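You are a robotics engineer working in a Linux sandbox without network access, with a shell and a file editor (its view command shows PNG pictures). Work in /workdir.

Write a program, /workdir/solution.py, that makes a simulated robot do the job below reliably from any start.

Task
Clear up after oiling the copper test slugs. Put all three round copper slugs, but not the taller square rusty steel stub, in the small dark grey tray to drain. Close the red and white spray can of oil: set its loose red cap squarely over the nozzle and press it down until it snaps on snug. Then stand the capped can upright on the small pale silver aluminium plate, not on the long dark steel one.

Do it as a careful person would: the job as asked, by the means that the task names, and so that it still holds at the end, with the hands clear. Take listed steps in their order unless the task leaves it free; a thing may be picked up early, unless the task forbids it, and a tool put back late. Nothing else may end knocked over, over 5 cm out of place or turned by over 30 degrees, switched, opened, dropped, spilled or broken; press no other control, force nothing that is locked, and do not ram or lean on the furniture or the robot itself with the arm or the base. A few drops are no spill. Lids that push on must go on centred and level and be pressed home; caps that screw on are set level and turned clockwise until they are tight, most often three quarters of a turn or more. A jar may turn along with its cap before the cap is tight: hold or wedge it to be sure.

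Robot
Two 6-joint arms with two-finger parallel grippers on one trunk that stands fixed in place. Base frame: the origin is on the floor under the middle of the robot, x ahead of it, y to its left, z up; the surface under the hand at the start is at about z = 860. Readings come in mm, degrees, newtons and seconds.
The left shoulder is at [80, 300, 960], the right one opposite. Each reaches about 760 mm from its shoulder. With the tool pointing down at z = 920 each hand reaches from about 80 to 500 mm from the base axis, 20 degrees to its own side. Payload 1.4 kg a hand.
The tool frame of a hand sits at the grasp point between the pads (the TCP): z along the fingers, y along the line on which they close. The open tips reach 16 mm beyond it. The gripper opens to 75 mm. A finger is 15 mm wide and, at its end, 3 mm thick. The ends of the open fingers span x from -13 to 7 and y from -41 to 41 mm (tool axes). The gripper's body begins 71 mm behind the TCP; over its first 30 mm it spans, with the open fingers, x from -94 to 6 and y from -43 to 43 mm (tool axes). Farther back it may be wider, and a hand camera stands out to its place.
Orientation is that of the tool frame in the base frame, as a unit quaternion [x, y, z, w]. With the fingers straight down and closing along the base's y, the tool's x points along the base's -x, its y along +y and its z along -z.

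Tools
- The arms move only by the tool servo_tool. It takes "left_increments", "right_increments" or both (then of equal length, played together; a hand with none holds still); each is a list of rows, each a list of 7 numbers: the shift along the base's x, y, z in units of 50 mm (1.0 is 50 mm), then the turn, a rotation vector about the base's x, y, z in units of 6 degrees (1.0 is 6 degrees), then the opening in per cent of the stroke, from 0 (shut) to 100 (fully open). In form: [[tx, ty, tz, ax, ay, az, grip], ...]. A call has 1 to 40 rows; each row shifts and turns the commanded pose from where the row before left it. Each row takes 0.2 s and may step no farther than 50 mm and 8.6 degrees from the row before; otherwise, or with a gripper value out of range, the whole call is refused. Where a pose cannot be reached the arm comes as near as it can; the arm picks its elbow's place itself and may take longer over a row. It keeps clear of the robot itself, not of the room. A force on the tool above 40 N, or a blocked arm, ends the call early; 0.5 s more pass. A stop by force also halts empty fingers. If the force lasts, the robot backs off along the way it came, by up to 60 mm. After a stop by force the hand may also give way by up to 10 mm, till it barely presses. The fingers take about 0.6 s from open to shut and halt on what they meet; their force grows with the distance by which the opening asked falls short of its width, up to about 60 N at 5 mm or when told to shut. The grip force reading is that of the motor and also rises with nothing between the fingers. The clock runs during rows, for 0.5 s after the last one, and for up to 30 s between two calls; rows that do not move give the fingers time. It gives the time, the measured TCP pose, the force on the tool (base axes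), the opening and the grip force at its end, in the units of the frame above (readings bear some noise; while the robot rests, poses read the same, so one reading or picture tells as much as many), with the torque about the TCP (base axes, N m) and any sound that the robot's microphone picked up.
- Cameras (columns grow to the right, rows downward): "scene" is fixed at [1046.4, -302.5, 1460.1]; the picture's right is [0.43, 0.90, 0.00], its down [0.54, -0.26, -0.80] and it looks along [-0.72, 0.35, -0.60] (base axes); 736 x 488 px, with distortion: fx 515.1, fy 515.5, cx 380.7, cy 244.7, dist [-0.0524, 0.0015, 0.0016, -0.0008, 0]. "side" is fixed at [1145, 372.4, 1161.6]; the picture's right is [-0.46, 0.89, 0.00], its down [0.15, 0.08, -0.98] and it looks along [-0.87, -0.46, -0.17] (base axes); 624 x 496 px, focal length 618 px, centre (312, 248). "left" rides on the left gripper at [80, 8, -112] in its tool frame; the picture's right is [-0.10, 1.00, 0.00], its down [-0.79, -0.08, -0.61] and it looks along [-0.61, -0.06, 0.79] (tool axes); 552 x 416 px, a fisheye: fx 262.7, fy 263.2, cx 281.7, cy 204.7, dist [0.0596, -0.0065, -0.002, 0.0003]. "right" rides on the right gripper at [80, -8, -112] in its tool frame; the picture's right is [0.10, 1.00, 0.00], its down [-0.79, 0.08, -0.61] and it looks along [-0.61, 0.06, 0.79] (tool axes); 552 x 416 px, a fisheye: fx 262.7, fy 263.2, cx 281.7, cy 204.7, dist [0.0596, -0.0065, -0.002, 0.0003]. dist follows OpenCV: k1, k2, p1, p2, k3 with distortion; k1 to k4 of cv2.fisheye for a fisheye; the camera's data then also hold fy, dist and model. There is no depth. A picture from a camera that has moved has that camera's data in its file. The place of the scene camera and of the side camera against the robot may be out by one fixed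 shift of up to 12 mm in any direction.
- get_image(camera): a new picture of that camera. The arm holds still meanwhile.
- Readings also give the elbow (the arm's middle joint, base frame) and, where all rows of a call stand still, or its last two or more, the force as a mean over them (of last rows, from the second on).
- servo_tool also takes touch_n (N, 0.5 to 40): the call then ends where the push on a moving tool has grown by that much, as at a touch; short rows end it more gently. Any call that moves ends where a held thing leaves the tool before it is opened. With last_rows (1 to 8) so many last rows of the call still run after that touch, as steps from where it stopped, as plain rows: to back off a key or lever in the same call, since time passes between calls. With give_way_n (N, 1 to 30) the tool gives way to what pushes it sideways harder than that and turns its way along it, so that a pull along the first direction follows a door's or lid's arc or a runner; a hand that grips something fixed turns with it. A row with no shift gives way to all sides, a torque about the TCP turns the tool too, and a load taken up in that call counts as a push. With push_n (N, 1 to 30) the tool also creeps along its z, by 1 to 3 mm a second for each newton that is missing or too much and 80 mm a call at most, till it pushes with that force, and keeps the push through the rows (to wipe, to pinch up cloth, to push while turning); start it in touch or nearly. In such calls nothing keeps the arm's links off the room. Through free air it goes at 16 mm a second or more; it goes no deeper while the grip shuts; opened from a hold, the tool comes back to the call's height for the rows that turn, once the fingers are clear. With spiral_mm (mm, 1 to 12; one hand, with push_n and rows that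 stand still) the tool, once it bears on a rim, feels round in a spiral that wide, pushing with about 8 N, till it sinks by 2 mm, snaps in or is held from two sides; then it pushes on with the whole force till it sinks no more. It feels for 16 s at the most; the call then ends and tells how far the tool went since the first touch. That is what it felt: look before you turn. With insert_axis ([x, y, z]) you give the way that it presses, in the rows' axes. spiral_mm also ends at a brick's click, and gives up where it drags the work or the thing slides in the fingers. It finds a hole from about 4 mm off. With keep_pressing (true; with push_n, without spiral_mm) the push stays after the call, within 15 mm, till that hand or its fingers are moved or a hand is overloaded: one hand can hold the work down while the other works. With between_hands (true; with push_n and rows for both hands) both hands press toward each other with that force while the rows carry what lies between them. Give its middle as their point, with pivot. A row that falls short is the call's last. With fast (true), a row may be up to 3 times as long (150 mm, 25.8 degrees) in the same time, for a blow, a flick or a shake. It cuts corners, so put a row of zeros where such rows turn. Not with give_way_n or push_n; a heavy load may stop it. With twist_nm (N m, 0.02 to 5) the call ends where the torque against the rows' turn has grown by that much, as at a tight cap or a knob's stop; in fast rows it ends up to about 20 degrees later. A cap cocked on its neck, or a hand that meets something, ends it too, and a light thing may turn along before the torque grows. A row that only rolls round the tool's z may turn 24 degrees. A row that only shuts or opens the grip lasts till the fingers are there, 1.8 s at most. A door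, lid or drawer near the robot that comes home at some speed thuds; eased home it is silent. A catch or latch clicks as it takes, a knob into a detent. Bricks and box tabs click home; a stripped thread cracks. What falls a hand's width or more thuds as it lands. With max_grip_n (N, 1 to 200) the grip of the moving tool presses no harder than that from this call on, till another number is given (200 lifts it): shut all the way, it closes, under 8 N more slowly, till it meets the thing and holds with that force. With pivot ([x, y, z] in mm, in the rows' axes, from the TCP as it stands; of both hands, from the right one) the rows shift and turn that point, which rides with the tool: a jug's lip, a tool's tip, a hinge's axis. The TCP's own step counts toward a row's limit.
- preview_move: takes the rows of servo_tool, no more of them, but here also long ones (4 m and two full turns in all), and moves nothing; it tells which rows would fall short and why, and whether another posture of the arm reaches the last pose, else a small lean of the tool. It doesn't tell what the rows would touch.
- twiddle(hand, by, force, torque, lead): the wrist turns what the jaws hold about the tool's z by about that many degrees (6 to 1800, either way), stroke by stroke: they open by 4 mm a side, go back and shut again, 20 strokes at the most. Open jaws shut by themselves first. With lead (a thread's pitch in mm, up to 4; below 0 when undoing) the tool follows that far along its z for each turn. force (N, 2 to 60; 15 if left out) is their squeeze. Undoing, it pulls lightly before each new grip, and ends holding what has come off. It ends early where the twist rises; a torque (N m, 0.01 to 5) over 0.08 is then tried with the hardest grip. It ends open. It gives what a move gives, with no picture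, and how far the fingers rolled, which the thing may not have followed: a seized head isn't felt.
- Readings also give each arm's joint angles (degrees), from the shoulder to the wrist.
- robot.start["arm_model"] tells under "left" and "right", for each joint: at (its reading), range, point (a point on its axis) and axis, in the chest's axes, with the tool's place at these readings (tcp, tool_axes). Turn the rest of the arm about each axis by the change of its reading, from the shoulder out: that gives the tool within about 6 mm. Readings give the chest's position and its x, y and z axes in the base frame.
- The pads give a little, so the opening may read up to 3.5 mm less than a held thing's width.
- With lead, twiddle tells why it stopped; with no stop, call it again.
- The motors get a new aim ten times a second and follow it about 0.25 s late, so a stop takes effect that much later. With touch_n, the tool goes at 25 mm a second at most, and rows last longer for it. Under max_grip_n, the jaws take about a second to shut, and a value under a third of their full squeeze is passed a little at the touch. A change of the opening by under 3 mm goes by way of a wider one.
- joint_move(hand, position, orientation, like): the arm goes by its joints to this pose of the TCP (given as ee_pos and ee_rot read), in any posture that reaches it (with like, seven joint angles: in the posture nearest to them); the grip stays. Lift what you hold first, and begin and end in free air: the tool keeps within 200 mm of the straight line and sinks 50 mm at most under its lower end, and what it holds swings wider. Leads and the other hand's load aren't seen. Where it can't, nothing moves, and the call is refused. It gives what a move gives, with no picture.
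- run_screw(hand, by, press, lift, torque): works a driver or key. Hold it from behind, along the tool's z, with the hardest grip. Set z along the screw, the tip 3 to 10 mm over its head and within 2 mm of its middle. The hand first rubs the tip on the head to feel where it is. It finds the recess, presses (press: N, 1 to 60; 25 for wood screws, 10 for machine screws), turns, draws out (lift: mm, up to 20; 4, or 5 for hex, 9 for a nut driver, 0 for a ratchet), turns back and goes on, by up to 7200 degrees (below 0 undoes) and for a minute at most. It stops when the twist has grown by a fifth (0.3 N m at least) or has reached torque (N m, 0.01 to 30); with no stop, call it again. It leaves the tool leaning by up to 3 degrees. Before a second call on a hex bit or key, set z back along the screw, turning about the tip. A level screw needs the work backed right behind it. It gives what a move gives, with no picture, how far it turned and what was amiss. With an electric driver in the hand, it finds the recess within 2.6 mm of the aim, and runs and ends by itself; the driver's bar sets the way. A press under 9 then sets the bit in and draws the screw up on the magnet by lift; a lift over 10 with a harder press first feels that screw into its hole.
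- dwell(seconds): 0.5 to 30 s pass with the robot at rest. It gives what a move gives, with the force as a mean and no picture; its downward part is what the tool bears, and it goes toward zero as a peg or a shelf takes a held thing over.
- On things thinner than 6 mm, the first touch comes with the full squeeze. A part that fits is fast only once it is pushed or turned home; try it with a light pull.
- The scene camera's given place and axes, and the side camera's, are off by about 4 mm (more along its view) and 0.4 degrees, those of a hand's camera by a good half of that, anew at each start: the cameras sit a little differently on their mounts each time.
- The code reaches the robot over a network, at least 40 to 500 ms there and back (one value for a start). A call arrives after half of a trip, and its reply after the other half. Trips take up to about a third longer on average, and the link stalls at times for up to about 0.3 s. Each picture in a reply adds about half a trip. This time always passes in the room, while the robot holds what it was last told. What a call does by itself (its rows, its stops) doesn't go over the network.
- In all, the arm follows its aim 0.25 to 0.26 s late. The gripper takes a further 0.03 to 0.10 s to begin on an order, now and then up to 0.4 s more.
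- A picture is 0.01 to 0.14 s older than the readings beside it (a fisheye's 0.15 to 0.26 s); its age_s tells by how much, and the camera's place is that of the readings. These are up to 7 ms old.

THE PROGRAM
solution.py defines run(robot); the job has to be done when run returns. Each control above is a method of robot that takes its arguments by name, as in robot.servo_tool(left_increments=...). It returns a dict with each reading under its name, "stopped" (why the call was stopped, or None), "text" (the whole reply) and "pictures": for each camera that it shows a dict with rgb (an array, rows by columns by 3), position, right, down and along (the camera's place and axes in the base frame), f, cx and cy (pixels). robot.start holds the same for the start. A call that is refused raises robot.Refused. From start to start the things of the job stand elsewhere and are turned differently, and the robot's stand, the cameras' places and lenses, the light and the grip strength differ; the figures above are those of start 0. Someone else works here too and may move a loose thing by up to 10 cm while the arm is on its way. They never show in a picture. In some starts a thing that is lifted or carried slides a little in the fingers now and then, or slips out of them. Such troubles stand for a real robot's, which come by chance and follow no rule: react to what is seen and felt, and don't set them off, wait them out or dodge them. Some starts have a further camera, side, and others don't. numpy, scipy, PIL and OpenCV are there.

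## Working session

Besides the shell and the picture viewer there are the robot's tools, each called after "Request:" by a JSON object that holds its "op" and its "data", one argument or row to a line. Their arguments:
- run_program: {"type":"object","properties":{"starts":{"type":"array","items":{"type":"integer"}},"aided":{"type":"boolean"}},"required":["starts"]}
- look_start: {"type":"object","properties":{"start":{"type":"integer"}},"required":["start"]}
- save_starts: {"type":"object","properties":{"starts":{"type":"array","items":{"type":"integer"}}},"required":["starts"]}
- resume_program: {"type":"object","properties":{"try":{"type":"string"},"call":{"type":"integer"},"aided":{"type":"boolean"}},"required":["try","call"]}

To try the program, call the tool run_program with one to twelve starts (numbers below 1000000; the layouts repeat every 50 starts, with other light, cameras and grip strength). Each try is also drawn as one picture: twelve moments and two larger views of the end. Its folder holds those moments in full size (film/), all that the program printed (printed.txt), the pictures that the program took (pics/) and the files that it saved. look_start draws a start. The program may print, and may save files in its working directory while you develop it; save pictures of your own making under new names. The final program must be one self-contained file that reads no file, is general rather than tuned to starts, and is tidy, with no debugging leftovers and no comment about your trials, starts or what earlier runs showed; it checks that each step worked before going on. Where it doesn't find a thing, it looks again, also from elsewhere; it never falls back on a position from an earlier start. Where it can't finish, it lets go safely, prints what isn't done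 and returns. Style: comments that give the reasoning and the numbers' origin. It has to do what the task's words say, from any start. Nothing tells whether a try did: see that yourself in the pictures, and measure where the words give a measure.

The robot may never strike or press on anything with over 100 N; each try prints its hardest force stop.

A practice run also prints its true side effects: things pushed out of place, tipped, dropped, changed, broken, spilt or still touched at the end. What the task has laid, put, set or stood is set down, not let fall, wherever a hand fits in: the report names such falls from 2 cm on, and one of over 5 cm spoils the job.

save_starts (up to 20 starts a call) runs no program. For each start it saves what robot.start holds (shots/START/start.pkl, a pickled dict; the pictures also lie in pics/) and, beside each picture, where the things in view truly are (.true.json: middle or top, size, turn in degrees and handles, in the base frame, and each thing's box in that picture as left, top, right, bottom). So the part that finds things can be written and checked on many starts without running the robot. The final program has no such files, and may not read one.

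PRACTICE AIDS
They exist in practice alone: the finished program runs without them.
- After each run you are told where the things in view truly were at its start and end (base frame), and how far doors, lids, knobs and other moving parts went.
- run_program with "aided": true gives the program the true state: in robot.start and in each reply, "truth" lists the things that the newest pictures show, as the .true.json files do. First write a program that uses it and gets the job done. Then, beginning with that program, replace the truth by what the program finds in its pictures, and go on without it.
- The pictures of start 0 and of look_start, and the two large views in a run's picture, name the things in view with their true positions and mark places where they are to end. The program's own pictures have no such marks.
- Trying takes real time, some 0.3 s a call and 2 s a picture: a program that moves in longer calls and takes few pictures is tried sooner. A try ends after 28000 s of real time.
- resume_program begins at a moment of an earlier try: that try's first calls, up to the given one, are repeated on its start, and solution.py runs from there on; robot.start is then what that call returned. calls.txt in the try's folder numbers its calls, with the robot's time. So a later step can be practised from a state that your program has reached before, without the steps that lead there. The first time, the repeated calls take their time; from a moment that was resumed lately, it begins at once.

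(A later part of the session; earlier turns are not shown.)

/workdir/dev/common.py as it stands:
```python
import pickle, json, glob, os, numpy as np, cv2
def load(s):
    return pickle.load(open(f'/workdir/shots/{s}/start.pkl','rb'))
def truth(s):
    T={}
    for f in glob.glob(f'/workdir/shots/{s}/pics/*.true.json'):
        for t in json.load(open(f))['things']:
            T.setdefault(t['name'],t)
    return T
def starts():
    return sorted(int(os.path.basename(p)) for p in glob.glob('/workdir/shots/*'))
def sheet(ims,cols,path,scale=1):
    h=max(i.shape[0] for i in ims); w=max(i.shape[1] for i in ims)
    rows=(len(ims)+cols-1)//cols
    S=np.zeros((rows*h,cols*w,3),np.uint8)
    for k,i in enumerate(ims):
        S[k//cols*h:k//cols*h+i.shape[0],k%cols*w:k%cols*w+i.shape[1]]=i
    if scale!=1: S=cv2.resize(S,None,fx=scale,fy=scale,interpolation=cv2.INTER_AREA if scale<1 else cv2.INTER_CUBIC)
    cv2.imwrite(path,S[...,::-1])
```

View /workdir/view/scene0.png

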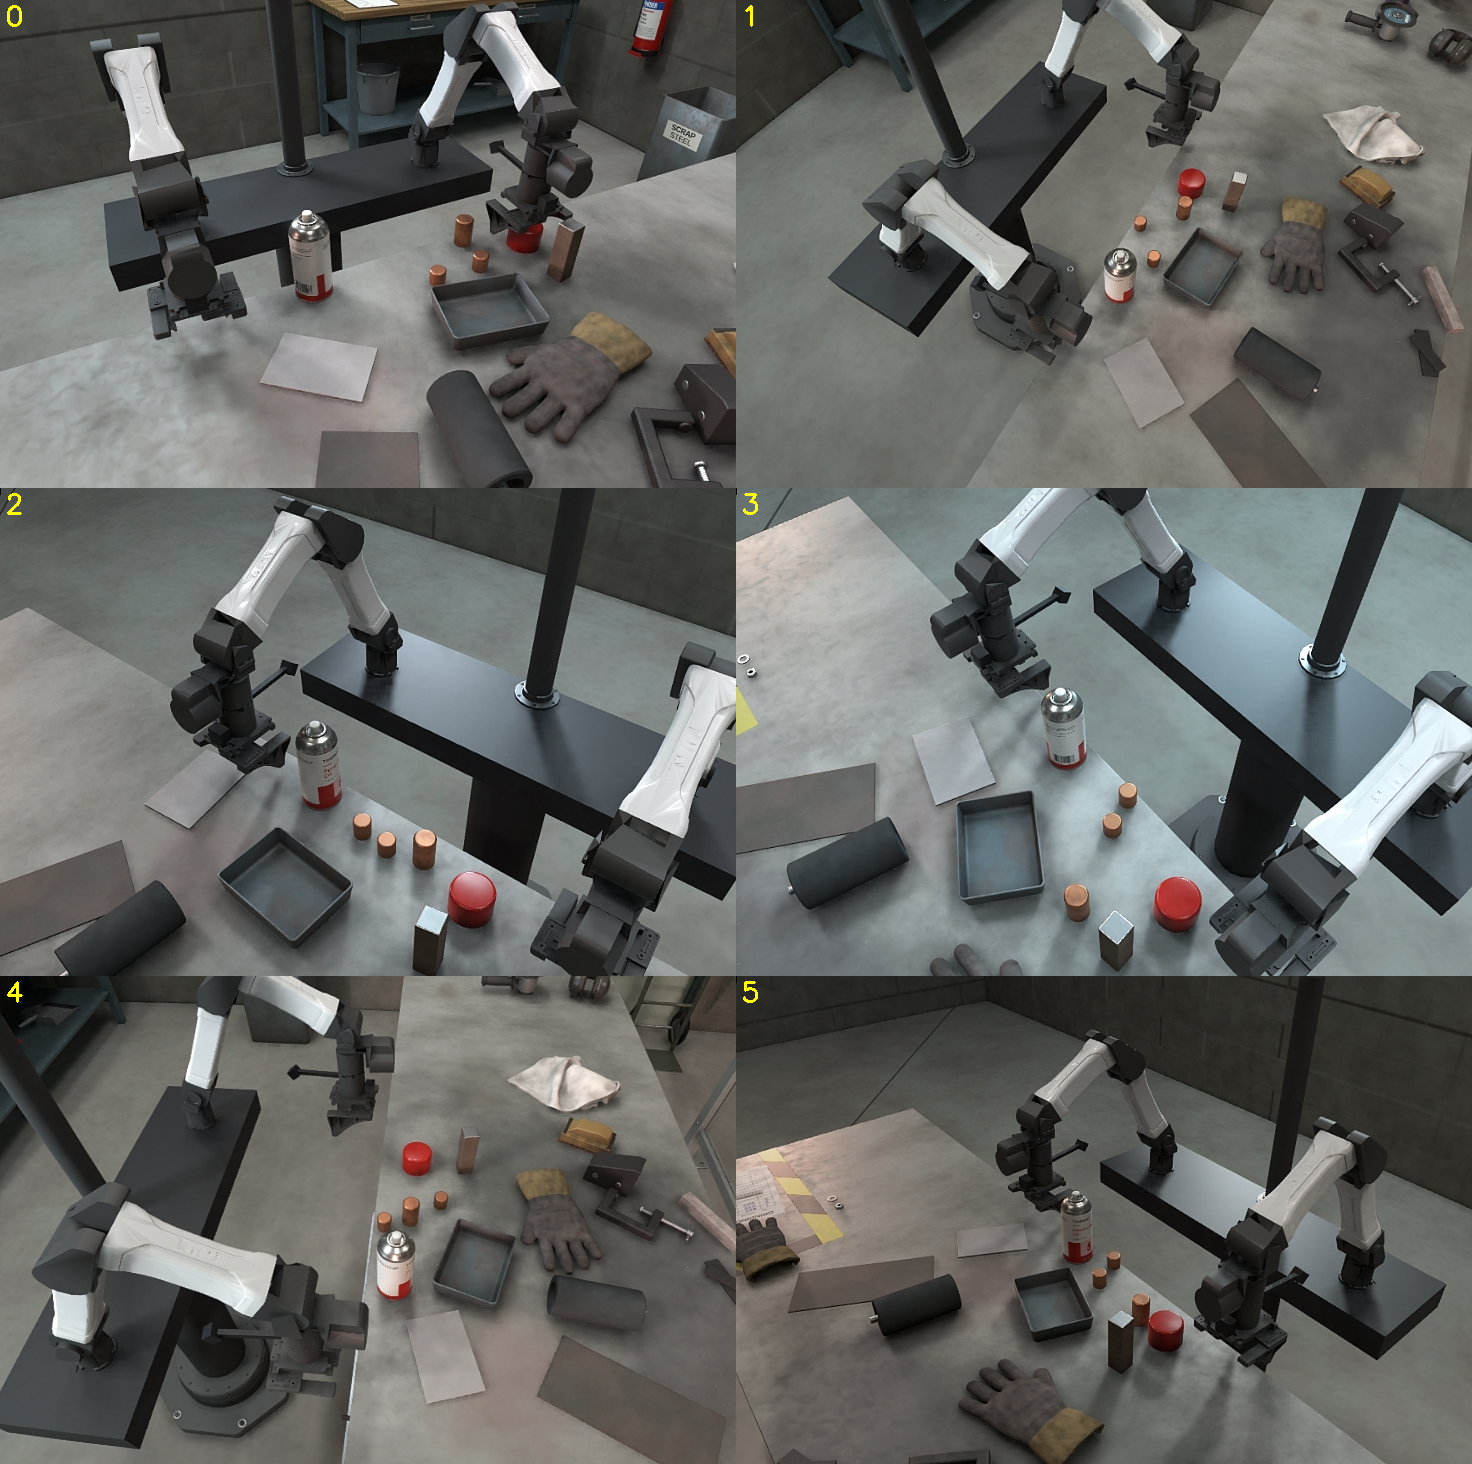

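```bash
cd /workdir/dev; python3 -c "
from common import *
ims=[]
for s in [9,12,13,14,17,20,26,27,30,32,38,39]:
    im=load(s)['pictures']['scene']['rgb'].copy()
    cv2.putText(im,str(s),(5,25),0,0.9,(255,255,0),2);ims.append(im)
sheet(ims,3,'../view/a.png',0.8)
ims=[]
for s in range(1,13):
    p=load(s)['pictures']['side']; im=p['rgb'].copy()
    cv2.putText(im,str(s),(5,25),0,0.9,(255,255,0),2);ims.append(im)
sheet(ims,4,'../view/b.png',0.7)
for s in starts():
    p=load(s)['pictures']['side'];print(s,p['position'],p['along'],p['f'],p['rgb'].shape,end=' | ')
"
```

```text
0 [1145.   372.4 1161.6] [-0.8728 -0.4558 -0.1748] 617.9 (496, 624, 3) | 1 [ 991.  -757.3 1202.2] [-0.576   0.7577 -0.3067] 599.2 (496, 624, 3) | 2 [1182.  -313.5 1329.8] [-0.8767  0.2506 -0.4107] 681.4 (496, 624, 3) | 3 [1146.3 -488.5 1198. ] [-0.819   0.4985 -0.2841] 633.1 (496, 624, 3) | 4 [ 755.   763.7 1275.7] [-0.2578 -0.9124 -0.3178] 681.4 (496, 624, 3) | 5 [1052.9 -614.7 1305.6] [-0.6616  0.6161 -0.4274] 568.7 (496, 624, 3) | 6 [1094.9  297.2 1385.7] [-0.8064 -0.3963 -0.4389] 644.0 (496, 624, 3) | 7 [1382.7 -608.  1247.1] [-0.8144  0.5368 -0.2206] 681.4 (496, 624, 3) | 8 [1194.3  341.6 1234.5] [-0.8633 -0.4355 -0.2552] 619.9 (496, 624, 3) | 9 [ 791.8  755.5 1315.6] [-0.3098 -0.8843 -0.3492] 681.4 (496, 624, 3) | 10 [ 944.7 -668.3 1194.5] [-0.6047  0.7398 -0.295 ] 607.5 (496, 624, 3) | 11 [1110.9 -615.3 1182.2] [-0.7112  0.6467 -0.2756] 614.6 (496, 624, 3) | 12 [ 882.5  650.6 1304.9] [-0.5407 -0.7408 -0.3985] 681.4 (496, 624, 3) | 13 [ 893.8 -693.6 1309.3] [-0.4788  0.7584 -0.4423] 567.5 (496, 624, 3) | 14 [1192.8 -347.6 1328.9] [-0.8615  0.2806 -0.4232] 674.6 (496, 624, 3) | 15 [1131.6  452.2 1243.6] [-0.7944 -0.5403 -0.2774] 631.1 (496, 624, 3) | 16 [1055.2 -568.6 1283.8] [-0.664   0.6274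 -0.4069] 578.0 (496, 624, 3) | 17 [1203.2 -281.4 1349.7] [-0.8529  0.2479 -0.4594] 655.7 (496, 624, 3) | 18 [1178.6 -501.5 1201.8] [-0.8004  0.5217 -0.2954] 619.2 (496, 624, 3) | 19 [1115.8  362.7 1297.2] [-0.8189 -0.4526 -0.3529] 653.6 (496, 624, 3) | 20 [ 913.1 -619.2 1183.3] [-0.6776  0.6806 -0.2786] 610.3 (496, 624, 3) | 21 [1014.6 -559.6 1191.2] [-0.7141  0.6377 -0.2888] 608.4 (496, 624, 3) | 22 [1288.7 -681.1 1438.6] [-0.703   0.5835 -0.4065] 681.4 (496, 624, 3) | 23 [ 798.3 -860.  1174. ] [-0.3485  0.9003 -0.2609] 619.4 (496, 624, 3) | 24 [ 723.8  794.1 1292. ] [-0.2207 -0.9226 -0.3165] 681.4 (496, 624, 3) | 25 [1422.6 -509.8 1469.9] [-0.8062  0.4097 -0.4268] 681.4 (496, 624, 3) | 26 [1225.4 -239.9 1188.1] [-0.9511  0.1873 -0.2456] 661.9 (496, 624, 3) | 27 [1474.6  289.1 1447. ] [-0.8896 -0.2594 -0.3759] 681.4 (496, 624, 3) | 28 [ 906.4 -746.7 1305.9] [-0.512   0.7409 -0.4348] 557.0 (496, 624, 3) | 29 [1254.8 -677.7 1395. ] [-0.7331  0.5735 -0.3657] 681.4 (496, 624, 3) | 30 [ 812.2  765.9 1262.7] [-0.3152 -0.9037 -0.2897] 681.4 (496, 624, 3) | 31 [1112.3 -303.5 1314.9] [-0.8282  0.3477 -0.4396] 603.6 (496, 624, 3) | 32 [ 984.9 -461.9 1347. ] [-0.6705  0.5629 -0.4833] 571.1 (496, 624, 3) | 33 [1523.8 -307.4 1303.4] [-0.93    0.254  -0.2656] 681.4 (496, 624, 3) | 34 [1114.6 -816.8 1446.1] [-0.5926  0.6917 -0.4128] 681.4 (496, 624, 3) | 35 [1584.4 -314.2 1449.2] [-0.8948  0.2106 -0.3937] 681.4 (496, 624, 3) | 36 [1039.5 -573.8 1219.7] [-0.7325  0.5968 -0.3275] 598.5 (496, 624, 3) | 37 [1448.2 -332.5 1388.8] [-0.89    0.2892 -0.3525] 681.4 (496, 624, 3) | 38 [1100.3 -253.6 1333.9] [-0.8249  0.3272 -0.461 ] 595.5 (496, 624, 3) | 39 [1083.9 -467.4 1377. ] [-0.7395  0.4243 -0.5226] 565.5 (496, 624, 3) | 
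```

View /workdir/view/a.png

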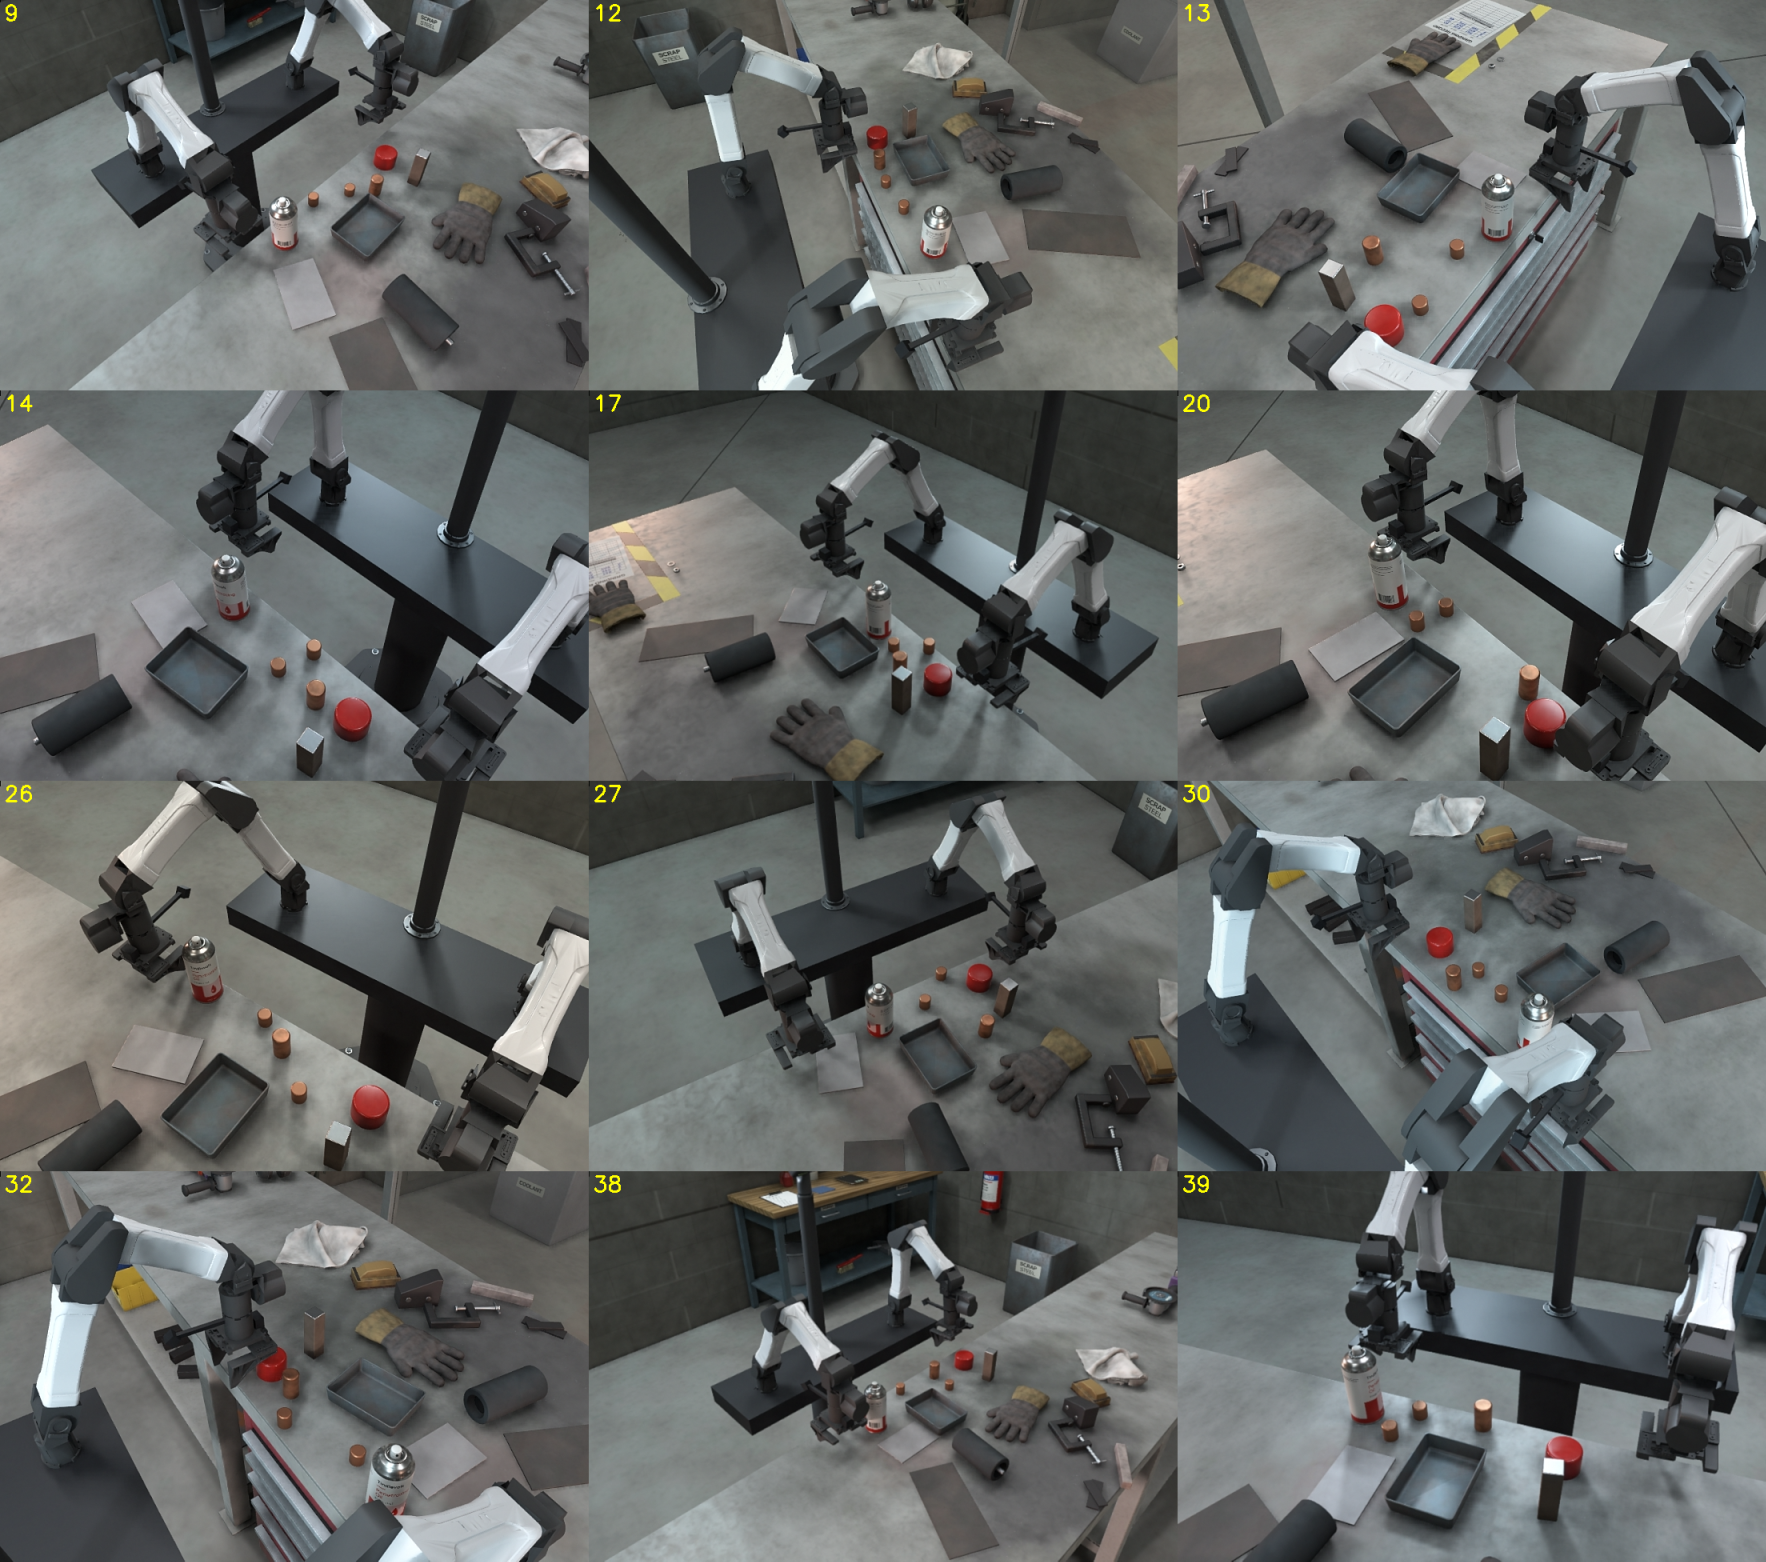

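View /workdir/view/b.png

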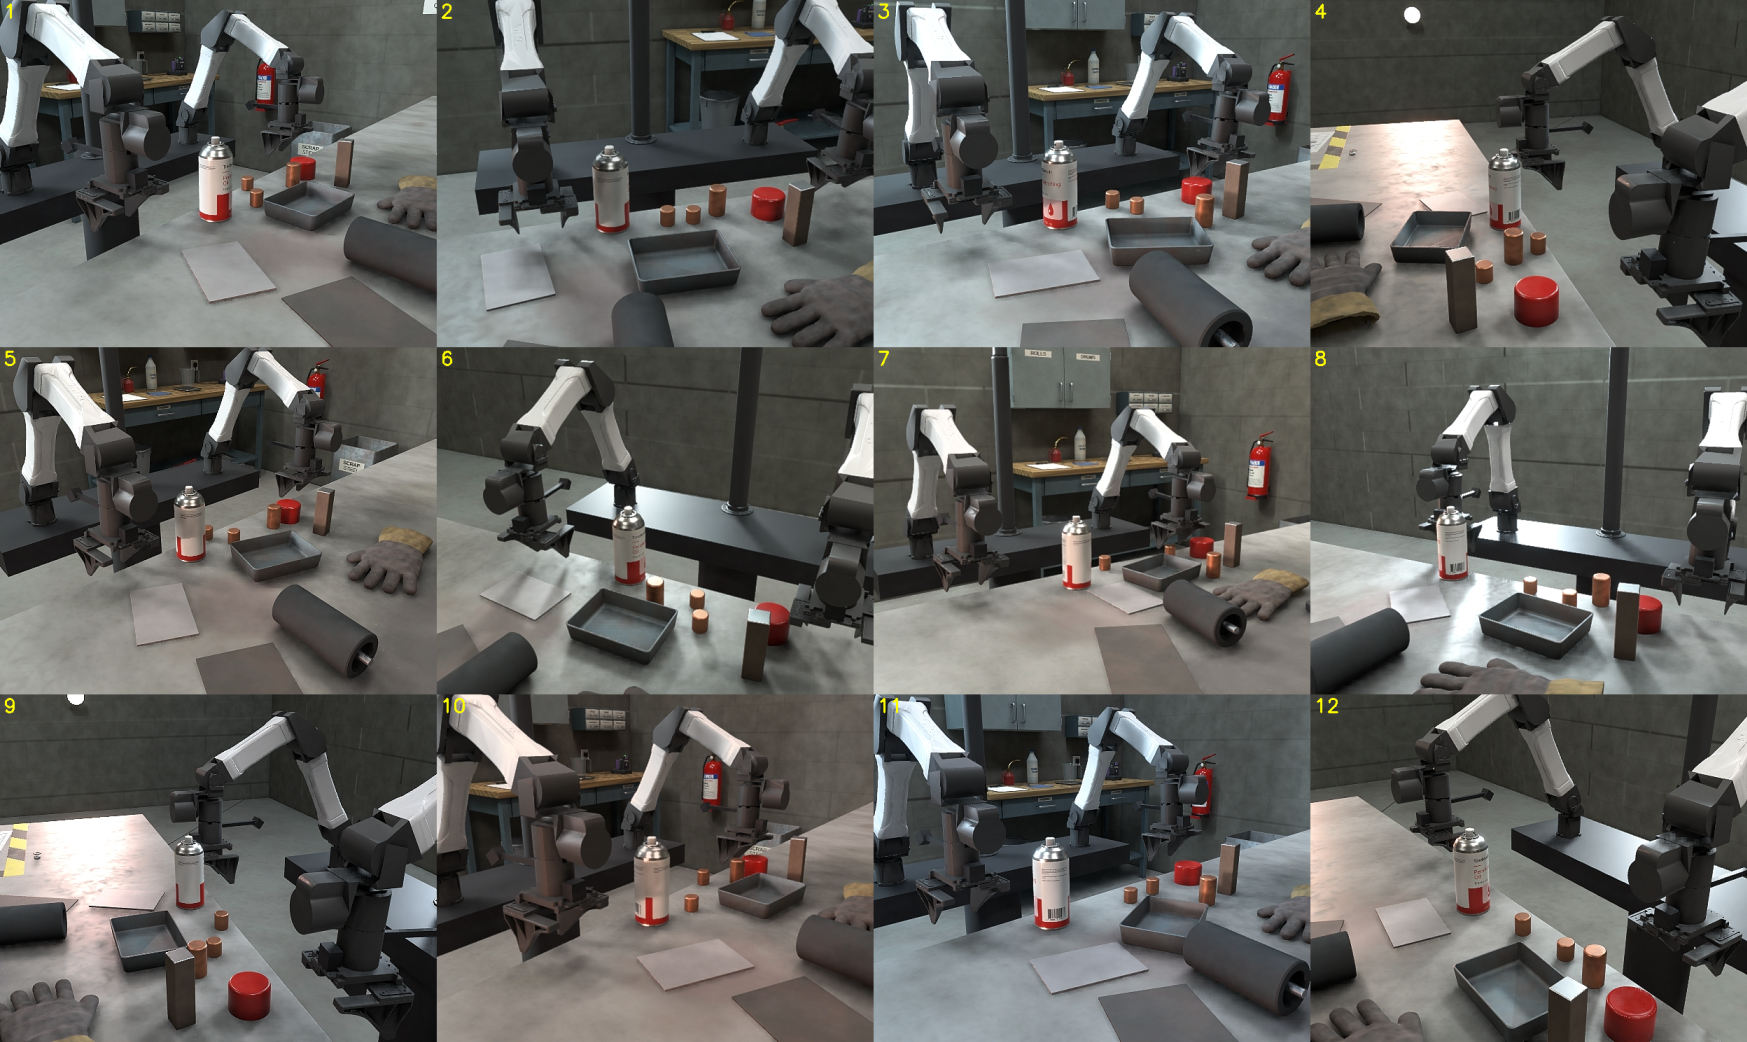

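```bash
cd /workdir/dev; cat > geo.py <<'E'
import numpy as np, cv2
from scipy.spatial.transform import Rotation as Rot
class Cam:
    def __init__(s,p):
        s.rgb=p.get('rgb'); s.pos=np.array(p['position'],float)
        R=np.array([p['right'],p['down'],p['along']],float).T
        u,_,vt=np.linalg.svd(R); s.R=u@vt
        s.f=np.array([p['f'],p.get('fy',p['f'])]); s.c=np.array([p['cx'],p['cy']]); s.model=p.get('model'); s.k=np.array(p.get('dist',[0]*5),float)
    def project(s,P,R=None,pos=None):
        R=s.R if R is None else R; pos=s.pos if pos is None else pos
        q=(np.asarray(P,float)-pos)@R
        k=s.k
        if s.model=='fisheye':
            r=np.hypot(q[...,0],q[...,1])+1e-12; t=np.arctan2(r,q[...,2]); t2=t*t
            d=t*(1+t2*(k[0]+t2*(k[1]+t2*(k[2]+t2*k[3]))))
            xy=q[...,:2]*(d/r)[...,None]
        else:
            x=q[...,0]/q[...,2]; y=q[...,1]/q[...,2]; r2=x*x+y*y
            g=1+r2*(k[0]+r2*(k[1]+r2*k[4]))
            xy=np.stack([x*g+2*k[2]*x*y+k[3]*(r2+2*x*x),y*g+k[2]*(r2+2*y*y)+2*k[3]*x*y],-1)
        return xy*s.f+s.c
def ring(c,r,z,n=48):
    a=np.linspace(0,2*np.pi,n+1); return np.stack([c[0]+r*np.cos(a),c[1]+r*np.sin(a),0*a+z],1)
def rect(c,sx,sy,yaw,z,n=8):
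    a=np.radians(yaw); u=np.array([np.cos(a),np.sin(a),0])*sx/2; v=np.array([-np.sin(a),np.cos(a),0])*sy/2
    C=np.array([c[0],c[1],z]); K=[C+u+v,C-u+v,C-u-v,C+u-v,C+u+v]
    return np.concatenate([np.linspace(K[i],K[i+1],n) for i in range(4)])
def curves(T):
    out=[]
    for n,t in T.items():
        if 'size' not in t or 'sanding' in n: continue
        c=t['centre'];sz=t['size'];z0,z1=t['foot_top_z']
        if 'slug' in n or n=='lid': out+=[ring(c,sz[0]/2,z0),ring(c,sz[0]/2,z1)]
        elif 'can' in n: out+=[ring(c,33,z0),ring(c,33,z0+125),ring(c,6,z1)]
        else: out+=[rect(c,sz[0],sz[1],t['yaw'],z0),rect(c,sz[0],sz[1],t['yaw'],z1)]
    return out
def draw(cam,cv,scale=2,col=(0,255,0),im=None):
    if im is None: im=cv2.resize(cam.rgb,None,fx=scale,fy=scale,interpolation=cv2.INTER_CUBIC)
    for c in cv:
        q=(c-cam.pos)@cam.R
        if (q[:,2]/np.linalg.norm(q,axis=1)).min()<0.05: continue
        p=(cam.project(c)+0.5)*scale-0.5
        cv2.polylines(im,[np.round(p*16).astype(np.int32)],False,col,1,cv2.LINE_AA,4)
    return im
E
python3 -c "
from common import *; from geo import *
ims=[]
for s,c in [(0,'left'),(2,'right'),(6,'right'),(27,'left')]:
    cam=Cam(load(s)['pictures'][c]); ims.append(draw(cam,curves(truth(s)),1.5))
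sheet(ims,2,'../view/a.png')
ims=[]
for s,c in [(0,'side'),(4,'side'),(2,'scene'),(8,'scene')]:
    cam=Cam(load(s)['pictures'][c]);T=truth(s)
    for n,w in (('penetrating oil can',70),('lid',40)):
        u,v=cam.project(T[n]['centre']).astype(int); im=np.pad(cam.rgb,((100,100),(100,100),(0,0)))
        ims.append(cv2.resize(im[v+100-w:v+100+w,u+100-w:u+100+w],(420,420),interpolation=cv2.INTER_CUBIC))
for s,c in [(4,'side'),(2,'scene'),(0,'side'),(9,'side')]:
    d=load(s);cam=Cam(d['pictures'][c]);w=90;h='left' if s in(4,9) else 'right'
    u,v=cam.project(np.array(d[h+'_ee_pos'])+[0,0,80]).astype(int); im=np.pad(cam.rgb,((100,100),(100,100),(0,0)))
    g=(255*(im[v+100-w:v+100+w,u+100-w:u+100+w]/255.)**0.6).astype(np.uint8)
    ims.append(cv2.resize(g,(420,420),interpolation=cv2.INTER_CUBIC))
sheet(ims,4,'../view/b.png')
"
```

```text
(no output)
```

View /workdir/view/a.png

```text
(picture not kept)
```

View /workdir/view/b.png

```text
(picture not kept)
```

```bash
cd /workdir/dev; cat > kin.py <<'E'
import numpy as np
from scipy.spatial.transform import Rotation as Rot
def axrot(a,t):
    K=np.array([[0,-a[2],a[1]],[a[2],0,-a[0]],[-a[1],a[0],0]])
    return np.eye(3)+np.sin(t)*K+(1-np.cos(t))*K@K
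class Arm:
    def __init__(s,start,h):
        m=start['arm_model'][h]; J=[0,1,3,4,5,6]
        C=np.array(start['chest axes']).T; c=np.array(start['chest position'])
        s.at=np.array(m['at'])[J]; s.rng=np.array(m['range'])[J]
        s.pt=np.array(m['point'])[J]@C.T+c; s.ax=np.array(m['axis'])[J]@C.T; s.ax/=np.linalg.norm(s.ax,axis=1)[:,None]
        s.tcp=C@np.array(m['tcp'])+c; u,_,vt=np.linalg.svd(C@np.array(m['tool_axes']).T); s.R=u@vt
    def fk(s,q,full=False):
        R=np.eye(3);t=np.zeros(3);P=[];A=[]
        for i in range(6):
            P.append(R@s.pt[i]+t);A.append(R@s.ax[i])
            r=axrot(s.ax[i],np.radians(q[i]-s.at[i]))
            t=t+R@(s.pt[i]-r@s.pt[i]);R=R@r
        if full: return R@s.tcp+t,R@s.R,np.array(P),np.array(A)
        return R@s.tcp+t,R@s.R
    def ik(s,p,R,q=None,margin=0):
        q=s.at.copy() if q is None else q.copy()
        for it in range(60):
            p0,R0,P,A=s.fk(q,True)
            e=np.r_[p-p0,200*Rot.from_matrix(R@R0.T).as_rotvec()]
            if np.linalg.norm(e)<0.05: break
            J=np.vstack([np.cross(A,p0-P).T,200*A.T])
            dq=np.degrees(J.T@np.linalg.solve(J@J.T+(25+np.linalg.norm(e))*np.eye(6),e))
            dq*=min(1,20/np.abs(dq).max())
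            q=np.clip(q+dq,s.rng[:,0]+margin,s.rng[:,1]-margin)
        return q,np.linalg.norm(e)
def tool(az,tilt):
    return (Rot.from_euler('z',az,degrees=True)*Rot.from_euler('y',180-tilt,degrees=True)).as_matrix()
E
python3 -c "
from common import *; from kin import *
d=load(0);L=Arm(d,'left')
for s in range(1,8):
    e=load(s); q=np.array(e['left_joint angles'])[[0,1,3,4,5,6]]; print(L.fk(q)[0]-e['left_ee_pos'])
for z in (885,1025,1080):
  print('z',z,'rows: azimuth rel. to radial; cols tilt',list(range(-30,91,15)))
  for az in (0,-20,-45,-70,-90,-110):
    o=[]
    for tilt in range(-30,91,15):
        best=0;first=0;q=None
        for r in range(250,800,10):
            q2,e=L.ik(np.array([60+r,300,z]),tool(az,tilt),q,2)
            if e<1: best=r;q=q2;first=first or r
        o.append('%d-%d'%(first,best))
    print(az,o)
"
```

```text
[0.48343575 0.43865676 0.174277  ]
[-0.32647516  0.10914118  0.09104151]
[ 0.35221828 -0.17099567 -0.14067216]
[ 0.13139949  0.14863315 -0.01778927]
[3.61840446e-01 1.15138160e-04 9.92123001e-02]
[0.63654496 0.57892664 0.25891151]
[-0.21069956  0.42303409 -0.28601045]
z 885 rows: azimuth rel. to radial; cols tilt [-30, -15, 0, 15, 30, 45, 60, 75, 90]
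0 ['250-270', '250-370', '250-450', '250-520', '250-590', '250-660', '250-710', '330-750', '500-770']
-20 ['250-280', '250-370', '250-460', '250-520', '250-590', '250-650', '250-700', '310-740', '490-760']
-45 ['250-320', '250-400', '250-470', '250-520', '250-560', '250-610', '250-660', '250-690', '430-710']
-70 ['250-400', '250-450', '250-480', '250-510', '250-530', '250-550', '250-570', '330-590', '600-640']
-90 ['250-480', '250-490', '250-500', '250-490', '250-490', '250-470', '0-0', '0-0', '0-0']
-110 ['250-550', '250-540', '250-510', '250-480', '0-0', '0-0', '0-0', '0-0', '0-0']
z 1025 rows: azimuth rel. to radial; cols tilt [-30, -15, 0, 15, 30, 45, 60, 75, 90]
0 ['0-0', '0-0', '250-250', '250-430', '250-520', '250-600', '250-670', '250-720', '250-760']
-20 ['0-0', '0-0', '250-260', '250-430', '250-520', '250-590', '250-660', '250-710', '250-750']
-45 ['0-0', '0-0', '250-270', '250-410', '250-490', '250-550', '250-610', '250-660', '260-700']
-70 ['0-0', '0-0', '250-280', '250-360', '250-410', '250-450', '280-490', '360-530', '600-630']
-90 ['0-0', '0-0', '250-290', '0-0', '0-0', '0-0', '0-0', '0-0', '0-0']
-110 ['250-460', '250-400', '250-310', '0-0', '0-0', '0-0', '0-0', '0-0', '0-0']
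z 1080 rows: azimuth rel. to radial; cols tilt [-30, -15, 0, 15, 30, 45, 60, 75, 90]
0 ['0-0', '0-0', '0-0', '250-320', '250-480', '250-560', '250-640', '250-700', '250-750']
-20 ['0-0', '0-0', '0-0', '250-300', '250-470', '250-550', '250-630', '250-690', '250-730']
-45 ['0-0', '0-0', '0-0', '0-0', '250-420', '250-510', '250-570', '250-640', '260-690']
-70 ['0-0', '0-0', '0-0', '0-0', '0-0', '0-0', '0-0', '0-0', '600-620']
-90 ['0-0', '0-0', '0-0', '0-0', '0-0', '0-0', '0-0', '0-0', '0-0']
-110 ['0-0', '0-0', '0-0', '0-0', '0-0', '0-0', '0-0', '0-0', '0-0']
```

```bash
cd /workdir/dev; cat > probe1.py <<'E'
import pickle
def run(robot):
    log=[]
    cmd={h:(np.array(robot.start[h+'_ee_pos']),Rot.from_quat(robot.start[h+'_ee_rot'])) for h in('left','right')}
    def go(h,p,R,grip=100,pics=True):
        p0,R0=cmd[h]; R=Rot.from_matrix(R); d=np.array(p,float)-p0; w=(R*R0.inv()).as_rotvec(degrees=True)
        n=int(max(np.linalg.norm(d)/30,np.linalg.norm(w)/6,1))+1
        rows=[list(d/n/50)+list(w/n/6)+[grip]]*n+[[0]*6+[grip]]*2
        r=robot.servo_tool(**{h+'_increments':rows}); cmd[h]=(np.array(p,float),R)
        e=np.array(r[h+'_ee_pos'])-p; a=(Rot.from_quat(r[h+'_ee_rot'])*R.inv()).as_rotvec(degrees=True)
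        print(h,np.round(p),'err',e.round(1),a.round(1),r['stopped'],r[h+'_force'],r['clock'],list(r['pictures']))
        if len(log)==0: print(r['text'])
        if pics:
            g=robot.get_image(camera=h)
            if len(log)==0: print(g['text'],g.keys())
            log.append((h,r,g))
        return r
    for h,sg in(('left',1),('right',-1)):
        p=cmd[h][0]
        go(h,p+[0,0,70],tool(0,0))
        go(h,[380,sg*300,1100],tool(0,35))
        for p,az,t in [([430,200,1120],-15,35),([430,100,1120],-30,35),([400,30,1120],-40,35),([500,0,1120],-35,45),([500,0,1120],-15,50),([480,0,1120],-60,55),([560,100,1120],-20,55),([480,150,1090],-20,30),([430,200,1120],-15,35),([380,300,1100],0,35)]:
            go(h,[p[0],sg*p[1],p[2]],tool(sg*az,t))
    pickle.dump((robot.start,log),open('log.pkl','wb'))
E
cat kin.py probe1.py > ../solution.py
```

```text
(no output)
```

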